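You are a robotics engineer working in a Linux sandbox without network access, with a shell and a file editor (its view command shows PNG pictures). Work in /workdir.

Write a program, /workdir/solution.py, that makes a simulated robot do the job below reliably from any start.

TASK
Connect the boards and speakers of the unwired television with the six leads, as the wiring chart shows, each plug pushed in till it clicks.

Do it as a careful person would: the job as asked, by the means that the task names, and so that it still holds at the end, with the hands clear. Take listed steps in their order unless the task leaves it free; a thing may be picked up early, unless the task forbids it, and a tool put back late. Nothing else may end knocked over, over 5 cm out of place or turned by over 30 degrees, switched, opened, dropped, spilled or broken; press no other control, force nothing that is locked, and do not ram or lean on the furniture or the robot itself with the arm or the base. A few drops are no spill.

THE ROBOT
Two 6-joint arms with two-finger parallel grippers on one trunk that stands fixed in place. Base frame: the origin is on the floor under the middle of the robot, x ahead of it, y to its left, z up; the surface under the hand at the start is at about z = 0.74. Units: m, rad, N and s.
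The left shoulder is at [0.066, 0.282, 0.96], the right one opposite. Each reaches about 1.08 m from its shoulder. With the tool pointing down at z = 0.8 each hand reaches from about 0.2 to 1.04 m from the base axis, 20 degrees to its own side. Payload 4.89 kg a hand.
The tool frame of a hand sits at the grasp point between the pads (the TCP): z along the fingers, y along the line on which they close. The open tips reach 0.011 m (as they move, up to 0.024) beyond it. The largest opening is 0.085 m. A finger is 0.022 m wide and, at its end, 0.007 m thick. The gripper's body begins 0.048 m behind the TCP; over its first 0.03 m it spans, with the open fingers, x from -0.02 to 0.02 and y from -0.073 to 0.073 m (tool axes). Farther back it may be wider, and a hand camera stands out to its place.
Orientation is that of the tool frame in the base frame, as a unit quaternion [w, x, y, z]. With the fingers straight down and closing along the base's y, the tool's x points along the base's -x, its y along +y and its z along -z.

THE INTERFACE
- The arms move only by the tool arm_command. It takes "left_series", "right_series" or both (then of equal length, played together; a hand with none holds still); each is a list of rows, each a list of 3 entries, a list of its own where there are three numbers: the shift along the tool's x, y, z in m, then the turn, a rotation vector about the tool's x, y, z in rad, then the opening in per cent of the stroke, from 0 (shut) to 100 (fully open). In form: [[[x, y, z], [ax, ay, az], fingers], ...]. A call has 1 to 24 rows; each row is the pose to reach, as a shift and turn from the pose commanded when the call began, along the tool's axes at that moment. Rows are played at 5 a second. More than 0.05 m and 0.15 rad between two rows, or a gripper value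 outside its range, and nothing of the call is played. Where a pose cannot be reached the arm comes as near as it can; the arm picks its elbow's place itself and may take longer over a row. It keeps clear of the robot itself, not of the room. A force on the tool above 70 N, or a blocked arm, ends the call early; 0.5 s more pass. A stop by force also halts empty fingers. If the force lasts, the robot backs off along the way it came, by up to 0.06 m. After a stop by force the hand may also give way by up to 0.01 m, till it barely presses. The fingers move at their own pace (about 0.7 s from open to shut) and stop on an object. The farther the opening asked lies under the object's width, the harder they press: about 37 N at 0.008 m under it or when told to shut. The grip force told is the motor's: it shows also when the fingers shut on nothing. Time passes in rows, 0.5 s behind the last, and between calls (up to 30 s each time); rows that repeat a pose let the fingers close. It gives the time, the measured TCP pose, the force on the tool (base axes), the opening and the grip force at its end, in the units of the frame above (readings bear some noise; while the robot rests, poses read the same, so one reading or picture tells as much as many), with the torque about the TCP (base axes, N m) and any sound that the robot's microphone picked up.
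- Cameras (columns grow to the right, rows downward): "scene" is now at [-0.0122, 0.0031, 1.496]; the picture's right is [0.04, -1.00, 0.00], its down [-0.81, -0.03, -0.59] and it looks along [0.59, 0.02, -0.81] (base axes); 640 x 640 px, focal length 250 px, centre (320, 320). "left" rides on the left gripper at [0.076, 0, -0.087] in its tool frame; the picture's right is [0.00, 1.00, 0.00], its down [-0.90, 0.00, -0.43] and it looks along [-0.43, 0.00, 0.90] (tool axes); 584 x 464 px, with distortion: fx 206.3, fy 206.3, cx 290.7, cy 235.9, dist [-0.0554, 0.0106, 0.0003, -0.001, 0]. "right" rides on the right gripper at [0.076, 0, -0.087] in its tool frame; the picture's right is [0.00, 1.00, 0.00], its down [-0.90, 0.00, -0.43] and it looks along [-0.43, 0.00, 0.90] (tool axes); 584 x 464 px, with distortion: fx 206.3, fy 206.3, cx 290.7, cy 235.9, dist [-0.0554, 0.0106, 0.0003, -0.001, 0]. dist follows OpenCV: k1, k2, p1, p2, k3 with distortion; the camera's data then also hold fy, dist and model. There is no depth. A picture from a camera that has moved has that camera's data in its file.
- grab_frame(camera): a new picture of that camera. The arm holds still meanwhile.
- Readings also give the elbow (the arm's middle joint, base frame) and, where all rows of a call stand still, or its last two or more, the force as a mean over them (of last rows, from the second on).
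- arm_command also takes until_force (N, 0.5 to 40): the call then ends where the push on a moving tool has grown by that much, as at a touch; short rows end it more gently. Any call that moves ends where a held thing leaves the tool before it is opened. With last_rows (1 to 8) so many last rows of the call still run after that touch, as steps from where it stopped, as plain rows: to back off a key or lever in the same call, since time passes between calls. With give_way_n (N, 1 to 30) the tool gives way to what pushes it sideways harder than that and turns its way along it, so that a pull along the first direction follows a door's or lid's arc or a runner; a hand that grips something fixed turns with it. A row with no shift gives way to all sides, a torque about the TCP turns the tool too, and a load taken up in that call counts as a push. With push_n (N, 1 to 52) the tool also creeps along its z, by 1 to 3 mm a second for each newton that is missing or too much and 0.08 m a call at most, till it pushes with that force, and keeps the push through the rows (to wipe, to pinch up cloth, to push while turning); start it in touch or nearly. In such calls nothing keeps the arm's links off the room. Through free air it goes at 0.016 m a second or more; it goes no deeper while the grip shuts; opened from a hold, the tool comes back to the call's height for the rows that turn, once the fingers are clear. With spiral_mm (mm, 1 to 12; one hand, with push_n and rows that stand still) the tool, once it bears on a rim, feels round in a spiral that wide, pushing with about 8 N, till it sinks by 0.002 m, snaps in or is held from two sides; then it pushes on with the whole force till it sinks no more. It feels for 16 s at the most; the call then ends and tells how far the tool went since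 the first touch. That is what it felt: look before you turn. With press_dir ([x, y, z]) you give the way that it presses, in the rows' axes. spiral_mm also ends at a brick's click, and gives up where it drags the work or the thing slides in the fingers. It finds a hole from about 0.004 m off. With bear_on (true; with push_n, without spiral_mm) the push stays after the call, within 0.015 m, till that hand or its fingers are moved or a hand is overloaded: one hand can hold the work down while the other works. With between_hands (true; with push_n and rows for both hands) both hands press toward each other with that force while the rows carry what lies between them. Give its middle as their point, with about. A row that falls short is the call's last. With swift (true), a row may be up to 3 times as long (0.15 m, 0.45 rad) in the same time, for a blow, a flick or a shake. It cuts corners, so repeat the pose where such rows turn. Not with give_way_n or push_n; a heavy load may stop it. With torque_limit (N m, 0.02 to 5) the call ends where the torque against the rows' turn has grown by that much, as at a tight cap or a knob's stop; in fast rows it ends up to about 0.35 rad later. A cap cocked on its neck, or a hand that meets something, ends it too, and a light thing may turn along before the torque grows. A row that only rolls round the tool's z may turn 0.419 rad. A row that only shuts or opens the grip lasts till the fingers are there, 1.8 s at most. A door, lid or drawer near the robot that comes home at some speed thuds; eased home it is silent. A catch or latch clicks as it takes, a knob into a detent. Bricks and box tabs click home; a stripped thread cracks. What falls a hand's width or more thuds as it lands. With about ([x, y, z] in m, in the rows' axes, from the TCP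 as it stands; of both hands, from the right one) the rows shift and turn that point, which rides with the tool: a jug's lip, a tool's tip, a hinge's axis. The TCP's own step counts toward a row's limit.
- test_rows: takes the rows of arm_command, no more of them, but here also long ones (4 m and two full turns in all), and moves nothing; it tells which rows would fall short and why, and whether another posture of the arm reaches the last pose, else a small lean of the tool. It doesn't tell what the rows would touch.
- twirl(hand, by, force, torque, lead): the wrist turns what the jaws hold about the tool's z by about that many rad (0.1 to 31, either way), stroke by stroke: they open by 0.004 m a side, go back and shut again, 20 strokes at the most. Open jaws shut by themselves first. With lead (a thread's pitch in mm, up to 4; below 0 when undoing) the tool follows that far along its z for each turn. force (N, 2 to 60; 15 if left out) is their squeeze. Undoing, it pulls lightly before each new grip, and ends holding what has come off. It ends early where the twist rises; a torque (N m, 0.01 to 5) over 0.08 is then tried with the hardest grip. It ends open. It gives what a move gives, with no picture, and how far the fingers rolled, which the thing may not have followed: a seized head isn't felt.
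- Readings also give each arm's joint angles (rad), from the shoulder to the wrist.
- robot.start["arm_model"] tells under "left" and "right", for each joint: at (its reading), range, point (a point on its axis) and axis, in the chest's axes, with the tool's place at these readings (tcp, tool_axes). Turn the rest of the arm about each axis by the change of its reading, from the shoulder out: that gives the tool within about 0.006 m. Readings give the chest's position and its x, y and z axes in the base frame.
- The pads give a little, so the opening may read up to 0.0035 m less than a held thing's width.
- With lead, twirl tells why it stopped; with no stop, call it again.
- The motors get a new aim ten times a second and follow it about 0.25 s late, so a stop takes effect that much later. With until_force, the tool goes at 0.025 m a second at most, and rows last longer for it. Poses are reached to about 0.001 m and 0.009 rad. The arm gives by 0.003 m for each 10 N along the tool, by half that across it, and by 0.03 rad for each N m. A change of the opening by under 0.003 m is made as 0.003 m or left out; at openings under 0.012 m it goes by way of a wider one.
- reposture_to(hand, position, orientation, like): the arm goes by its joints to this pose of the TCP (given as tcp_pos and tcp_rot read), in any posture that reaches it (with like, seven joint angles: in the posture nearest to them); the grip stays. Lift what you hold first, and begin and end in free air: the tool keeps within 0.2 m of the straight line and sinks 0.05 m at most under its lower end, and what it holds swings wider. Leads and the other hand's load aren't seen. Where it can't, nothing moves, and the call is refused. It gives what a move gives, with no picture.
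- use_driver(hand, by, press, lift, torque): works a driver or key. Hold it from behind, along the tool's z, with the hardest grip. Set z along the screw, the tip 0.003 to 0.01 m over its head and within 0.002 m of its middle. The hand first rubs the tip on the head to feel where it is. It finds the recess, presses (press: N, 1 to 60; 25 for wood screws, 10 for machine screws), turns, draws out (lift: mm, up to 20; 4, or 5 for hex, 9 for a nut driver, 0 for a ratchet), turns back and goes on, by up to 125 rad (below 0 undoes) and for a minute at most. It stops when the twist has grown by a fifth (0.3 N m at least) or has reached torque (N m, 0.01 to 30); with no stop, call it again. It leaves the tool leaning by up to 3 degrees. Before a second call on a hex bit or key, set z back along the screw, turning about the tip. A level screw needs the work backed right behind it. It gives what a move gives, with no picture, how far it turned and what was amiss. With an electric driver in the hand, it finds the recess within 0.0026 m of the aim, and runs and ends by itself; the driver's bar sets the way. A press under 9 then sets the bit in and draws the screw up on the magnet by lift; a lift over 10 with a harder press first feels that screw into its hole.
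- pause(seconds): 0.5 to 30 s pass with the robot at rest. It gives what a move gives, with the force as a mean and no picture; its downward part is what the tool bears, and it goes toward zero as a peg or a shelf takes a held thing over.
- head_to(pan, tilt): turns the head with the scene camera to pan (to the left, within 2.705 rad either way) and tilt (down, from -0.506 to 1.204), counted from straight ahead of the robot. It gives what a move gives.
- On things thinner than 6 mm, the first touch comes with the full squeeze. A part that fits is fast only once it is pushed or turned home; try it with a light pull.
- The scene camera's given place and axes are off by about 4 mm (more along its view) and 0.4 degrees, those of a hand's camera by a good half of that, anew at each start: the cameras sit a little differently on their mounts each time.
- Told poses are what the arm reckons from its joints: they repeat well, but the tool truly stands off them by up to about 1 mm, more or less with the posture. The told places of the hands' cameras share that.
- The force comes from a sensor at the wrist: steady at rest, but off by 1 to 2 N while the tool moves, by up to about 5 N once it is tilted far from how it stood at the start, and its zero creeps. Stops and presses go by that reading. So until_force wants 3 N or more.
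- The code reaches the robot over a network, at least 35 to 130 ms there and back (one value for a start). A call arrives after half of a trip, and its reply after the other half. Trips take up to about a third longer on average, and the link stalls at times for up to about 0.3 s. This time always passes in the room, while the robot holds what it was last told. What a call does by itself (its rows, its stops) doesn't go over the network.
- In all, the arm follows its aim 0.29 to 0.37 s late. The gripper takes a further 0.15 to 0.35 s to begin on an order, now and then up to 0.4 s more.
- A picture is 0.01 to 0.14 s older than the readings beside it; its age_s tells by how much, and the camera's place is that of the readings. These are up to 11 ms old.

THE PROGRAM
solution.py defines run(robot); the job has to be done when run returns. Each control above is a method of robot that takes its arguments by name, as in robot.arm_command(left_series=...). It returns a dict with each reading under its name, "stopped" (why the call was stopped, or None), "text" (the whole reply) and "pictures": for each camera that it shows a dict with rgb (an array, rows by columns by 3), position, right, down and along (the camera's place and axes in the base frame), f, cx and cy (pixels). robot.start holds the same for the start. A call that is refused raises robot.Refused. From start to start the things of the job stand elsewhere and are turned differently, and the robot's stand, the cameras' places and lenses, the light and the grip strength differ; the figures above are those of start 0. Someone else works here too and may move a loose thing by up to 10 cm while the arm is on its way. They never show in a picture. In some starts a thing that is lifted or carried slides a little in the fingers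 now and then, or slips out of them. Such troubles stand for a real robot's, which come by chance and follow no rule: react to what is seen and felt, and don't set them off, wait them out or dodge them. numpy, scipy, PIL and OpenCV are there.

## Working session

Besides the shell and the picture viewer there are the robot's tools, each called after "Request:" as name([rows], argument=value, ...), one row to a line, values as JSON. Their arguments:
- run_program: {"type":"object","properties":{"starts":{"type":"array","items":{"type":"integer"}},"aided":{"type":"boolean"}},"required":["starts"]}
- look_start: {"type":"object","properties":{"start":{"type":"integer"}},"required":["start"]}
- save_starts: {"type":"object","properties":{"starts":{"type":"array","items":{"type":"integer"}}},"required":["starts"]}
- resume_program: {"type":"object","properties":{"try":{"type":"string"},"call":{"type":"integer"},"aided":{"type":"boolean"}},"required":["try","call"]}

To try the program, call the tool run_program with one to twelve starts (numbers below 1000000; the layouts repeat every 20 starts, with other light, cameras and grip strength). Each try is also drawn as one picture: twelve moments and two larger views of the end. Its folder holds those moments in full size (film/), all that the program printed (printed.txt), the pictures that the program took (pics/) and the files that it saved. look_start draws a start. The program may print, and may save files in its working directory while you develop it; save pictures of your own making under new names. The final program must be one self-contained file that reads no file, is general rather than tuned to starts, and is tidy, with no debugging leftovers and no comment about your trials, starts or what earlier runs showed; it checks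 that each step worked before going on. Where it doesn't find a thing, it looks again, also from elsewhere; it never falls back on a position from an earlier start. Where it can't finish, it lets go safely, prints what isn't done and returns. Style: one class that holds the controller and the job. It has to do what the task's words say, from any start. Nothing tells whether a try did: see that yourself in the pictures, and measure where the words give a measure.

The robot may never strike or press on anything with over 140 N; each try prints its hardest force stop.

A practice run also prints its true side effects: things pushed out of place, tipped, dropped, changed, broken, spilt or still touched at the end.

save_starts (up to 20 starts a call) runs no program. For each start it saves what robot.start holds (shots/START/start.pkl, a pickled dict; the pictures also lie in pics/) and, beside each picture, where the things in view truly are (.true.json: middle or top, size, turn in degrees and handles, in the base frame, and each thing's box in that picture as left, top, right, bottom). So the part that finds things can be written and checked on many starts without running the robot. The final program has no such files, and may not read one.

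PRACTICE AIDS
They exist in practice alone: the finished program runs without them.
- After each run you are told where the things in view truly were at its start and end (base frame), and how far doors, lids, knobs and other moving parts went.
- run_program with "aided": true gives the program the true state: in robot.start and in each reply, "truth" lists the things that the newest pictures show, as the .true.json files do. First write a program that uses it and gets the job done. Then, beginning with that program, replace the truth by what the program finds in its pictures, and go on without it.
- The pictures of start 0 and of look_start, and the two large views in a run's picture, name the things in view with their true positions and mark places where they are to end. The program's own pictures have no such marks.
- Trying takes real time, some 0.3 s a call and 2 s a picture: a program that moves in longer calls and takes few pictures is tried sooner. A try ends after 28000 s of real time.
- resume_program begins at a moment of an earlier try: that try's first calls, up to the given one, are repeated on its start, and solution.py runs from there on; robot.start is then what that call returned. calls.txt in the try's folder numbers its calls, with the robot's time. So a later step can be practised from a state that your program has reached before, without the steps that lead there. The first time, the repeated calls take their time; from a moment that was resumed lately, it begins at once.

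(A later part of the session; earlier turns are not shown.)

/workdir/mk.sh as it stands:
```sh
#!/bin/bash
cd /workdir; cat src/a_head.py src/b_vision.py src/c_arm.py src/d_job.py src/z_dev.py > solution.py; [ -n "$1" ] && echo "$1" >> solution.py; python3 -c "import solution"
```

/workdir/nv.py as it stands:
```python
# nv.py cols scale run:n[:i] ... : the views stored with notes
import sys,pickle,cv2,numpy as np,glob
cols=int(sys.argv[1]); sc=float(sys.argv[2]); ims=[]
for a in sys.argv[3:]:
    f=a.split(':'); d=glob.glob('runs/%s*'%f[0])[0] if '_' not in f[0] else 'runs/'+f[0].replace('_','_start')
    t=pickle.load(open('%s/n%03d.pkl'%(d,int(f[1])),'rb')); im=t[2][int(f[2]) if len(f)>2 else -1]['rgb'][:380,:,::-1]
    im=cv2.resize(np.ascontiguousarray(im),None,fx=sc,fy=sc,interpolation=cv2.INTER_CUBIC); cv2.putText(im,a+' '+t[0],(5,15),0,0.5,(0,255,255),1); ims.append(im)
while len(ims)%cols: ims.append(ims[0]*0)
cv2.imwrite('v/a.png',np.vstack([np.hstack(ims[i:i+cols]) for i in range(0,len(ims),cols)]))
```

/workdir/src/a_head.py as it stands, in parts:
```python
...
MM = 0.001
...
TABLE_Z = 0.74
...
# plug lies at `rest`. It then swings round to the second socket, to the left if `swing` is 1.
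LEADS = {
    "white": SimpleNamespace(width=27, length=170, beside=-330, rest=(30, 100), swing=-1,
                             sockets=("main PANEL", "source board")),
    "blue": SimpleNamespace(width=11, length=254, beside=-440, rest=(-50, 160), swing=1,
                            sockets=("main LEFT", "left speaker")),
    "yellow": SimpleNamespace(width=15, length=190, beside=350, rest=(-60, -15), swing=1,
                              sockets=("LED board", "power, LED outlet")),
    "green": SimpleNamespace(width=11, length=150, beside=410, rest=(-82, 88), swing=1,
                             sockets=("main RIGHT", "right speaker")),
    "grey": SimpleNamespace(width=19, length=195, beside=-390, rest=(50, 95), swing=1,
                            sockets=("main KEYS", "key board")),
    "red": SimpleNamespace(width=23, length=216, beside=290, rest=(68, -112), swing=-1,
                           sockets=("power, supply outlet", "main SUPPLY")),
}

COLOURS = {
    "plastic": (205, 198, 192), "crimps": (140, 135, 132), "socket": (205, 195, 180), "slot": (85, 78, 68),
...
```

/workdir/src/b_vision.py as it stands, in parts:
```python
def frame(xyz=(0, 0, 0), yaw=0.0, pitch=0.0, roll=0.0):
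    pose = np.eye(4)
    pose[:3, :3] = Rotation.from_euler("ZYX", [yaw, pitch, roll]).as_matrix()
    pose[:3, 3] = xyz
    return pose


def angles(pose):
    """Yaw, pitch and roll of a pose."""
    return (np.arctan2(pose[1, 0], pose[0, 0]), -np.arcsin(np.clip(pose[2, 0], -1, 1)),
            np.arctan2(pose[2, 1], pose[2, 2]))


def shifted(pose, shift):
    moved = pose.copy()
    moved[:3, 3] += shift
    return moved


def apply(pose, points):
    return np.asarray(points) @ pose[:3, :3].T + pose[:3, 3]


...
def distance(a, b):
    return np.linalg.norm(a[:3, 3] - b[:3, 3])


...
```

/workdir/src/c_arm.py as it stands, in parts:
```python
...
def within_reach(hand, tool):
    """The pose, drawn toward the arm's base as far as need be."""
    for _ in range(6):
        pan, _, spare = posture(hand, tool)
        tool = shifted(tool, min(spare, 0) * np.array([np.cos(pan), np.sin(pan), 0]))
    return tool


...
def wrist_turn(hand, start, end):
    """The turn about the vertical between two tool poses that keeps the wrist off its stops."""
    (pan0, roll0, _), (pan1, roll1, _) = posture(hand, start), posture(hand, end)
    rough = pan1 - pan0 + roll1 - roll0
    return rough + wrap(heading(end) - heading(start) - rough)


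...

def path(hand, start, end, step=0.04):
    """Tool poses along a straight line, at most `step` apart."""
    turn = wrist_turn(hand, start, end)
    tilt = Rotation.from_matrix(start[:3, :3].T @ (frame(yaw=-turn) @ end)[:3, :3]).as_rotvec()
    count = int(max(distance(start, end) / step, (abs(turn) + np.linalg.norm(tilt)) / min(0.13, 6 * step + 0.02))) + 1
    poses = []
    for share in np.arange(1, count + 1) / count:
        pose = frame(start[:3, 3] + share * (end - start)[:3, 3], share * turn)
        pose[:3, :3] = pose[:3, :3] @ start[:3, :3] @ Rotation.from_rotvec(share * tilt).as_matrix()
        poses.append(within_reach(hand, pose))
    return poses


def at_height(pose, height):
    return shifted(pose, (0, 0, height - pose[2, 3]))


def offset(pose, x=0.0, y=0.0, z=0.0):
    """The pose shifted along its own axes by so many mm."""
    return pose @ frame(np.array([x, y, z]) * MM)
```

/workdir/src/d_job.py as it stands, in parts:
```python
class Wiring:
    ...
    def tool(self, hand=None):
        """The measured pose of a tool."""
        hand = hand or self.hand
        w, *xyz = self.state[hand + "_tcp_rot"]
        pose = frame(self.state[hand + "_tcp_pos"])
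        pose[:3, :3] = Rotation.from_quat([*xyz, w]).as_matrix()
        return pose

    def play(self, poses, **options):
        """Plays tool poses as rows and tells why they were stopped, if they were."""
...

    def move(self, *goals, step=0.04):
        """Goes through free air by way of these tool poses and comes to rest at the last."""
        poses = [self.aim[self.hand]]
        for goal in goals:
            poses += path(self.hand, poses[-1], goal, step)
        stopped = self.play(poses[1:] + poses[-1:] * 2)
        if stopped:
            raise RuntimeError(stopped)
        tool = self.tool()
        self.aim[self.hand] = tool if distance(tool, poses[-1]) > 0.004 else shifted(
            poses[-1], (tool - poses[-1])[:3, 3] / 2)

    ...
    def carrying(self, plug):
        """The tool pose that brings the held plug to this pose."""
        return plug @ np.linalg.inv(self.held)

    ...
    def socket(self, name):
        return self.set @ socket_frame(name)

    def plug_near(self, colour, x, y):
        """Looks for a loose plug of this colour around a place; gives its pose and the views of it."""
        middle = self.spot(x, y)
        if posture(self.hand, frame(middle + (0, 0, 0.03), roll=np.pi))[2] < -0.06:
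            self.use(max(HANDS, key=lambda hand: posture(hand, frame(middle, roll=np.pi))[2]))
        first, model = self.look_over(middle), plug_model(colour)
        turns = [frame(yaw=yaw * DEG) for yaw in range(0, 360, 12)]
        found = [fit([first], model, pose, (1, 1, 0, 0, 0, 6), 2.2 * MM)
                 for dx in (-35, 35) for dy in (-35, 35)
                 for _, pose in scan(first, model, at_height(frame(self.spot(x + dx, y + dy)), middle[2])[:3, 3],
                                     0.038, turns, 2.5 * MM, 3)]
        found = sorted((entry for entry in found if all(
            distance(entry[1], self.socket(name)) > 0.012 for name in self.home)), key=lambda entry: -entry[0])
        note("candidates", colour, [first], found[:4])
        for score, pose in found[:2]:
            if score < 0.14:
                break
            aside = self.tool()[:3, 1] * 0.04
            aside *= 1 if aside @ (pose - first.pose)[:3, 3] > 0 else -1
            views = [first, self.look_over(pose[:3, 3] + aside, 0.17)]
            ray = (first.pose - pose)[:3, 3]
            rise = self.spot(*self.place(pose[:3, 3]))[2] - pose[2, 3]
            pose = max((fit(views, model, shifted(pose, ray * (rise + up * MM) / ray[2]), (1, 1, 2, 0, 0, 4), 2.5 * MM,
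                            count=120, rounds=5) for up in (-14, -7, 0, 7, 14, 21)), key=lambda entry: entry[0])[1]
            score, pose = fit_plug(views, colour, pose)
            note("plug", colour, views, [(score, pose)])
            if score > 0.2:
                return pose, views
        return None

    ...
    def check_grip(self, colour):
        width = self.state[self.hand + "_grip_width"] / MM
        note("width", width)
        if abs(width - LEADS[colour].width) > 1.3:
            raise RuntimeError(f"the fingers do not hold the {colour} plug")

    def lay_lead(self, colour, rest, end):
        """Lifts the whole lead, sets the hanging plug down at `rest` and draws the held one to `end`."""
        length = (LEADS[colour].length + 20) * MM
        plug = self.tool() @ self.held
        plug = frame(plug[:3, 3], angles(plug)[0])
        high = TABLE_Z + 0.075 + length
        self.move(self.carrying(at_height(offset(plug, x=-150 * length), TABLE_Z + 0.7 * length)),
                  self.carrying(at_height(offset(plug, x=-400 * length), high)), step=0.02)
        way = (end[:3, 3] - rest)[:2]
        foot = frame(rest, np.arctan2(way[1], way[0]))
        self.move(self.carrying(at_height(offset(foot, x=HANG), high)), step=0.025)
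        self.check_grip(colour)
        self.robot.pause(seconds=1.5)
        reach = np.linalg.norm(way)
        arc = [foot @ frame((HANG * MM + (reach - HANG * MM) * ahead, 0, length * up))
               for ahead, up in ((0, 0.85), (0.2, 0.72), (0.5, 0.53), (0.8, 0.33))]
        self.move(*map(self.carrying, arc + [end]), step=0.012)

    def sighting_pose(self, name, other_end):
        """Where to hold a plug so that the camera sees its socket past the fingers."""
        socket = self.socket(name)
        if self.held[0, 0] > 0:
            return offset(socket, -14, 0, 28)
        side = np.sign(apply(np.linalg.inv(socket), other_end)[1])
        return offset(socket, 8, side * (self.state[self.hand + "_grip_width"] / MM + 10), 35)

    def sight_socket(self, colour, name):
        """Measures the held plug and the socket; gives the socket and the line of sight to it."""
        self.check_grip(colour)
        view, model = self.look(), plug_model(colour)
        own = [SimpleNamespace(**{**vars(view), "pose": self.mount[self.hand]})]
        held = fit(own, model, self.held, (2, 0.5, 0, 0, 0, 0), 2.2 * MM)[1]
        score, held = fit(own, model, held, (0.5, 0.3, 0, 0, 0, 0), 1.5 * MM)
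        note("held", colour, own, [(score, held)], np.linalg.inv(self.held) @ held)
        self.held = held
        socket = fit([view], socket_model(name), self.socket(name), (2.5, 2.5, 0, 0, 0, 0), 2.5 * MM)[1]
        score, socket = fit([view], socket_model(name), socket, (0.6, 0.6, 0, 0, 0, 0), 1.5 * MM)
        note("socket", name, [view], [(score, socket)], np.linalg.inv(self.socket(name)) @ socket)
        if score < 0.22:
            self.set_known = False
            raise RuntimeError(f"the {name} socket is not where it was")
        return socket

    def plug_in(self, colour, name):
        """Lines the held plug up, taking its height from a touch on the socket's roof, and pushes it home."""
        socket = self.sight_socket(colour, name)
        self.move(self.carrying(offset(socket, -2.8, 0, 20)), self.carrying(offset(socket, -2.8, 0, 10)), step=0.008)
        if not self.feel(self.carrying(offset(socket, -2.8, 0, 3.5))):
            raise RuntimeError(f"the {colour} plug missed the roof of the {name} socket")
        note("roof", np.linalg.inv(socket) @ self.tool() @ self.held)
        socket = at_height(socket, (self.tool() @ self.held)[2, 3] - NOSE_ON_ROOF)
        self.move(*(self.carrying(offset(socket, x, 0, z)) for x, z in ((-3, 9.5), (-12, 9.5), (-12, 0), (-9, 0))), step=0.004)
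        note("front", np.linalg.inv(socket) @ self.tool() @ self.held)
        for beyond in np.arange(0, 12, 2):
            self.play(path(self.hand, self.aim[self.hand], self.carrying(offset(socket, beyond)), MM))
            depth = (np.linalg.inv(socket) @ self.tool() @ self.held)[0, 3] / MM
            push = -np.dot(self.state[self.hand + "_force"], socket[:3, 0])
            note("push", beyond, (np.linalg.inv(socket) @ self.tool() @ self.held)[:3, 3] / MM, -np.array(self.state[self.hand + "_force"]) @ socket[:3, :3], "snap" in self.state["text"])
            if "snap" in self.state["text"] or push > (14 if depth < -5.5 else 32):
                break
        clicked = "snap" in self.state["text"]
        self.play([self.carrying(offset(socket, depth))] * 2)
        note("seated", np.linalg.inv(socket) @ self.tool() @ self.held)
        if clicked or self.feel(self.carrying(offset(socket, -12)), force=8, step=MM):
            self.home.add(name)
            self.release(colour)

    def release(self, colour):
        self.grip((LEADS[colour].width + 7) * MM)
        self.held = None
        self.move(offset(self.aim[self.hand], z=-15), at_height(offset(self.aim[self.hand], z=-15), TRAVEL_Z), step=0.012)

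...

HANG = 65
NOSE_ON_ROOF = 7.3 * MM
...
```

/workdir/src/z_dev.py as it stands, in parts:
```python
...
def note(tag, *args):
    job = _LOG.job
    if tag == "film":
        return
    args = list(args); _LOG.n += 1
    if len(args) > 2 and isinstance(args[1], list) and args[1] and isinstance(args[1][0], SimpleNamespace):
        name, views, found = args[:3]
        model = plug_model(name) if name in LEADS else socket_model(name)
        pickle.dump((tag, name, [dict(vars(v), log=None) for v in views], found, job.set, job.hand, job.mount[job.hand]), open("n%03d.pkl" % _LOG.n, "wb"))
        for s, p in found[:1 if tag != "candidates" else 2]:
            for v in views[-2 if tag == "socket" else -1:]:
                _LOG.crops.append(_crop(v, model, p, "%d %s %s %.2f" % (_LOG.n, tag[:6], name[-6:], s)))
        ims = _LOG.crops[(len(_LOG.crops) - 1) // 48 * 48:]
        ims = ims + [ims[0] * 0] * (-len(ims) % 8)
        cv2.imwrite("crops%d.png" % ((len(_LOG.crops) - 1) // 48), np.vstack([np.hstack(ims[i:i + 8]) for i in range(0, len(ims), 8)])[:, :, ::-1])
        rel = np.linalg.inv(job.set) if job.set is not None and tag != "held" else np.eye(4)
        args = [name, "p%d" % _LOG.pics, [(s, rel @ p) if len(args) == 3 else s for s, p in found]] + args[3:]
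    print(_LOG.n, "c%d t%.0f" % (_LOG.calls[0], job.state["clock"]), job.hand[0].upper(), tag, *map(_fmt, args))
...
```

View /workdir/v/a.png

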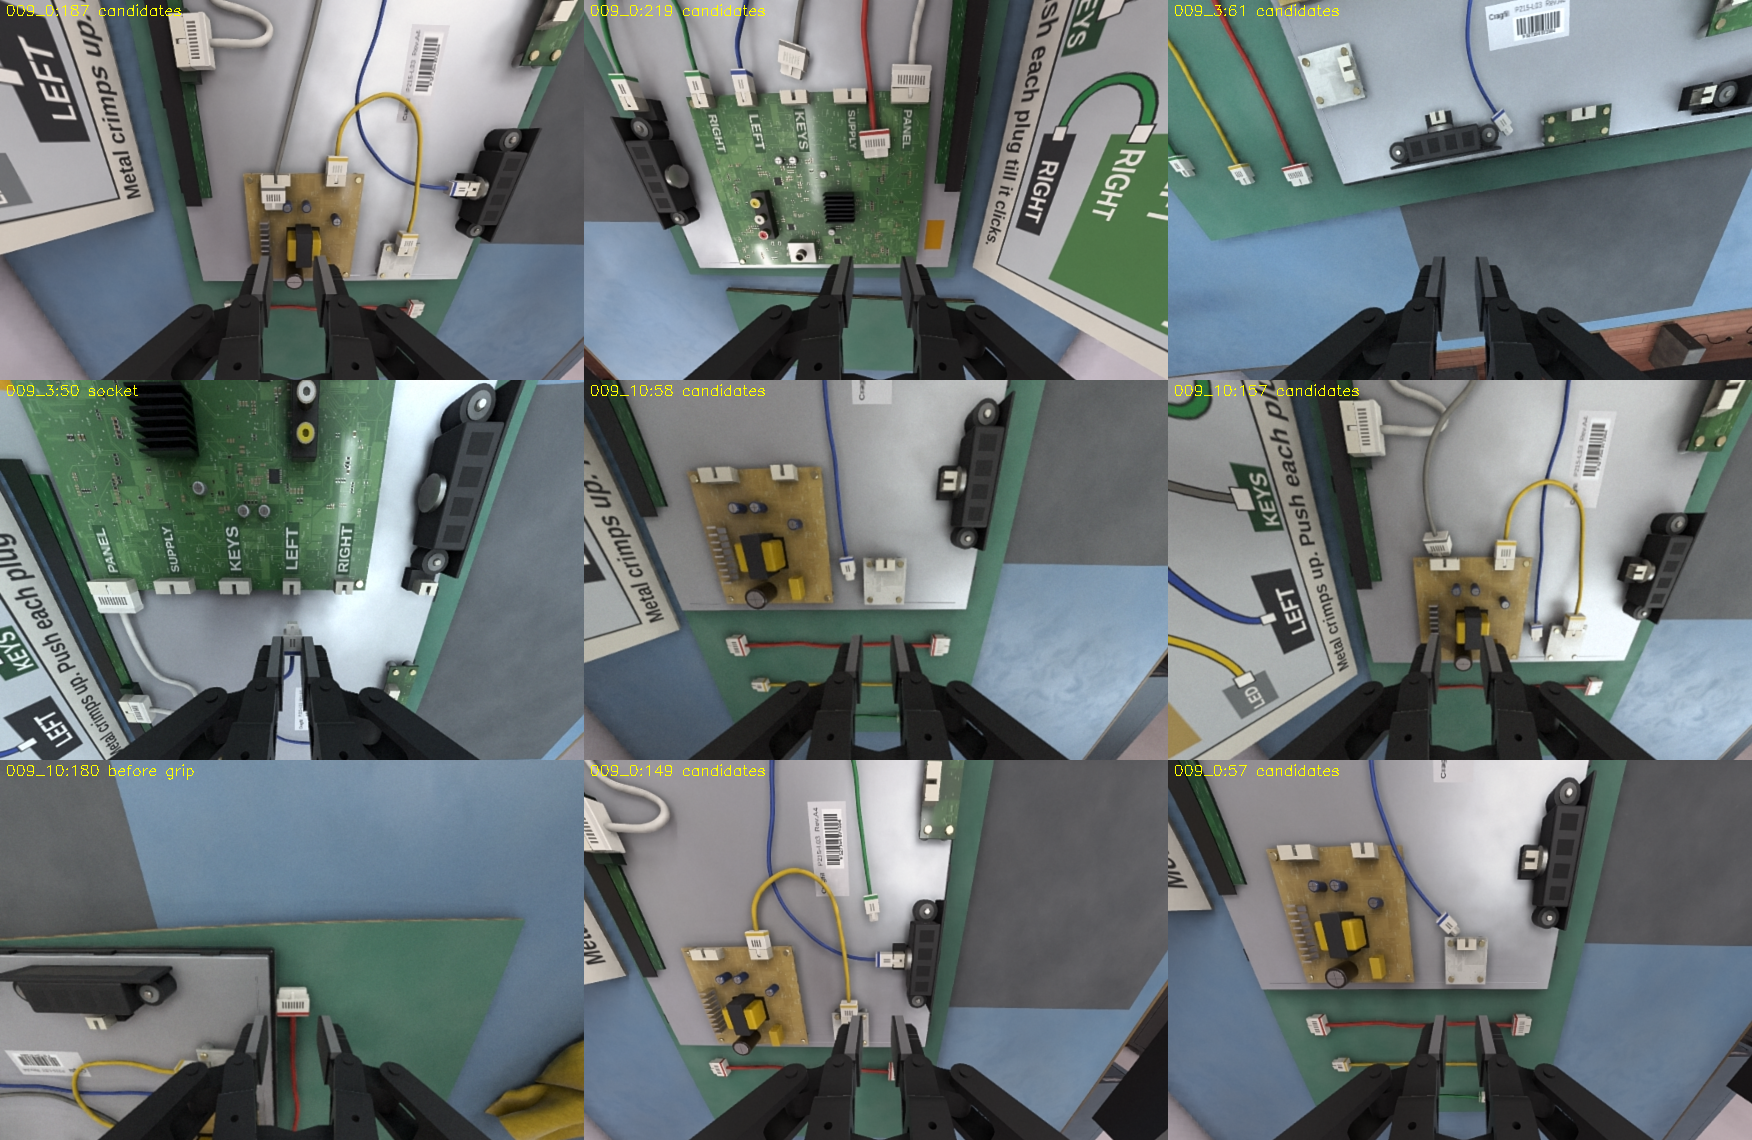

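```bash
cd /workdir && python3 - <<'EOF'
s=open('src/a_head.py').read()
a=s.index('LEADS = {'); b=s.index('COLOURS =')
s=s[:a]+'''LEADS = {
    "blue": SimpleNamespace(width=11, length=254, beside=-440, rest=(97, -25), swing=-1,
                            sockets=("left speaker", "main LEFT")),
    "yellow": SimpleNamespace(width=15, length=190, beside=350, rest=(-62, -15), swing=1,
                              sockets=("LED board", "power, LED outlet")),
    "green": SimpleNamespace(width=11, length=150, beside=410, rest=(-78, 88), swing=1,
                             sockets=("main RIGHT", "right speaker")),
    "grey": SimpleNamespace(width=19, length=195, beside=-390, rest=(88, -12), swing=-1,
                            sockets=("key board", "main KEYS")),
    "white": SimpleNamespace(width=27, length=170, beside=-330, rest=(50, 95), swing=-1,
                             sockets=("main PANEL", "source board")),
    "red": SimpleNamespace(width=23, length=216, beside=290, rest=(68, -112), swing=-1,
                           sockets=("power, supply outlet", "main SUPPLY")),
}

'''+s[b:]
open('src/a_head.py','w').write(s)

s=open('src/c_arm.py').read()
a=s.index('def path('); b=s.index('def at_height')
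s=s[:a]+'''def path(hand, start, end, step=0.04, eased=False):
    """Tool poses along a straight line, at most `step` apart; eased, it starts and ends gently."""
    turn = wrist_turn(hand, start, end)
    tilt = Rotation.from_matrix(start[:3, :3].T @ (frame(yaw=-turn) @ end)[:3, :3]).as_rotvec()
    rows = max(distance(start, end) / step, (abs(turn) + np.linalg.norm(tilt)) / min(0.13, 6 * step + 0.02))
    count = int(max(1.6 * rows, 12) if eased else rows) + 1
    shares = np.arange(1, count + 1) / count
    poses = []
    for share in (1 - np.cos(np.pi * shares)) / 2 if eased else shares:
        pose = frame(start[:3, 3] + share * (end - start)[:3, 3], share * turn)
        pose[:3, :3] = pose[:3, :3] @ start[:3, :3] @ Rotation.from_rotvec(share * tilt).as_matrix()
        poses.append(within_reach(hand, pose))
    return poses


'''+s[b:]
open('src/c_arm.py','w').write(s)

s=open('src/d_job.py').read()
s=s.replace("def move(self, *goals, step=0.04):","def move(self, *goals, step=0.04, eased=False):").replace("path(self.hand, poses[-1], goal, step)","path(self.hand, poses[-1], goal, step, eased)")
a=s.index('    def lay_lead'); b=s.index('    def sighting_pose')
s=s[:a]+'''    def lay_lead(self, colour, rest, end):
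        """Lifts the whole lead, sets the hanging plug down at `rest` and draws the held one to `end`."""
        length = (LEADS[colour].length + 20) * MM
        plug = self.tool() @ self.held
        plug = frame(plug[:3, 3], angles(plug)[0])
        high = TABLE_Z + 0.075 + length
        drop = np.sqrt(length ** 2 - HANG ** 2) * 0.95
        self.move(*(self.carrying(plug @ frame((share * (HANG - length), 0, up * drop - 0.03)))
                    for share, up in ((0.1, 0.45), (0.45, 0.8), (1, 1))), step=0.02)
        self.move(at_height(self.aim[self.hand], high + 0.02), step=0.02)
        note("hang", colour)
        way = (end[:3, 3] - rest)[:2]
        foot = frame(rest, np.arctan2(way[1], way[0]))
        self.move(self.carrying(at_height(foot @ frame((HANG, 0, 0)), high)), step=0.035, eased=True)
        self.check_grip(colour)
        note("hang", colour)
        reach = np.linalg.norm(way)
        arc = [foot @ frame((HANG + (reach - HANG) * ahead, 0, drop * up))
               for ahead, up in ((0, 1), (0.3, 0.87), (0.6, 0.66), (0.85, 0.42))]
        for a in arc:
            self.move(self.carrying(a), step=0.012)
            note("lay", colour)
        self.move(self.carrying(end), step=0.012)
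        note("lay", colour)

'''+s[b:]
s=s.replace("HANG = 65","HANG = 0.085")
a=s.index('        for beyond in np.arange'); b=s.index('    def release')
s=s[:a]+'''        for back, beyond, step in ((0, 4.5, 5), (0, 3, 5), (9, 7, 20), (9, 9, 20)):
            depth = (np.linalg.inv(socket) @ self.tool() @ self.held)[0, 3] / MM
            goal = offset(socket, beyond if depth < -6 else max(depth + 3, 4.5) + beyond)
            if back:
                self.play([self.carrying(offset(socket, depth - 3))] * 2)
            self.play(path(self.hand, self.aim[self.hand], self.carrying(goal), step * MM))
            depth = (np.linalg.inv(socket) @ self.tool() @ self.held)[0, 3] / MM
            note("push", beyond, (np.linalg.inv(socket) @ self.tool() @ self.held)[:3, 3] / MM, -np.array(self.state[self.hand + "_force"]) @ socket[:3, :3], "snap" in self.state["text"])
            if "snap" in self.state["text"]:
                break
        clicked = "snap" in self.state["text"]
        self.play([self.carrying(offset(socket, depth))] * 2)
        if clicked:
            self.home.add(name)
            self.release(colour)
        else:
            self.move(self.carrying(offset(socket, depth - 10)), step=2 * MM)

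'''+s[b:]
s=s.replace('''        return socket

    def plug_in''','''        self.set = shifted(self.set, (socket - self.socket(name))[:3, 3])
        return socket

    def plug_in''')
s=s.replace('''all(
            distance(entry[1], self.socket(name)) > 0.012 for name in self.home))''','''all(
            distance(offset(entry[1], -6), offset(self.socket(name), -4)) > 0.012 for name in self.home))''')
s=s.replace("if score > 0.2:\n                return pose","if score > 0.22:\n                return pose")
open('src/d_job.py','w').write(s)

s=open('src/z_dev.py').read()
s=s.replace('''    if tag == "film":
        return
''','''    if tag in ("hang", "lay"):
        if "truth" not in job.robot.start: return
        A = job.tool() @ job.held; A = frame(A[:3, 3], angles(A)[0]); row = []
        for k in range(7 if tag == "hang" else 1):
            o = job.robot.grab_frame(camera="scene")
            B = [np.array(t["centre"]) for t in o.get("truth", []) if t["name"] == args[0] + " lead plug" and np.linalg.norm(t["centre"] - A[:3, 3]) > 0.05]
            row.append(",".join("%.0f" % x for x in apply(np.linalg.inv(A if tag == "hang" else job.set), B[0]) / MM) if B else "-")
            if tag == "hang" and k == 3: job.robot.pause(seconds=2.0)
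        args = [" ".join(row)]
''')
open('src/z_dev.py','w').write(s)
EOF
./mk.sh; python3 nv.py 1 1 009_10:157; python3 - <<'EOF'
import cv2
im=cv2.imread('/workdir/v/a.png'); cv2.imwrite('/workdir/v/a.png',cv2.resize(im[120:210,220:330],None,fx=5,fy=5,interpolation=cv2.INTER_CUBIC))
EOF
```

```text
(no output)
```

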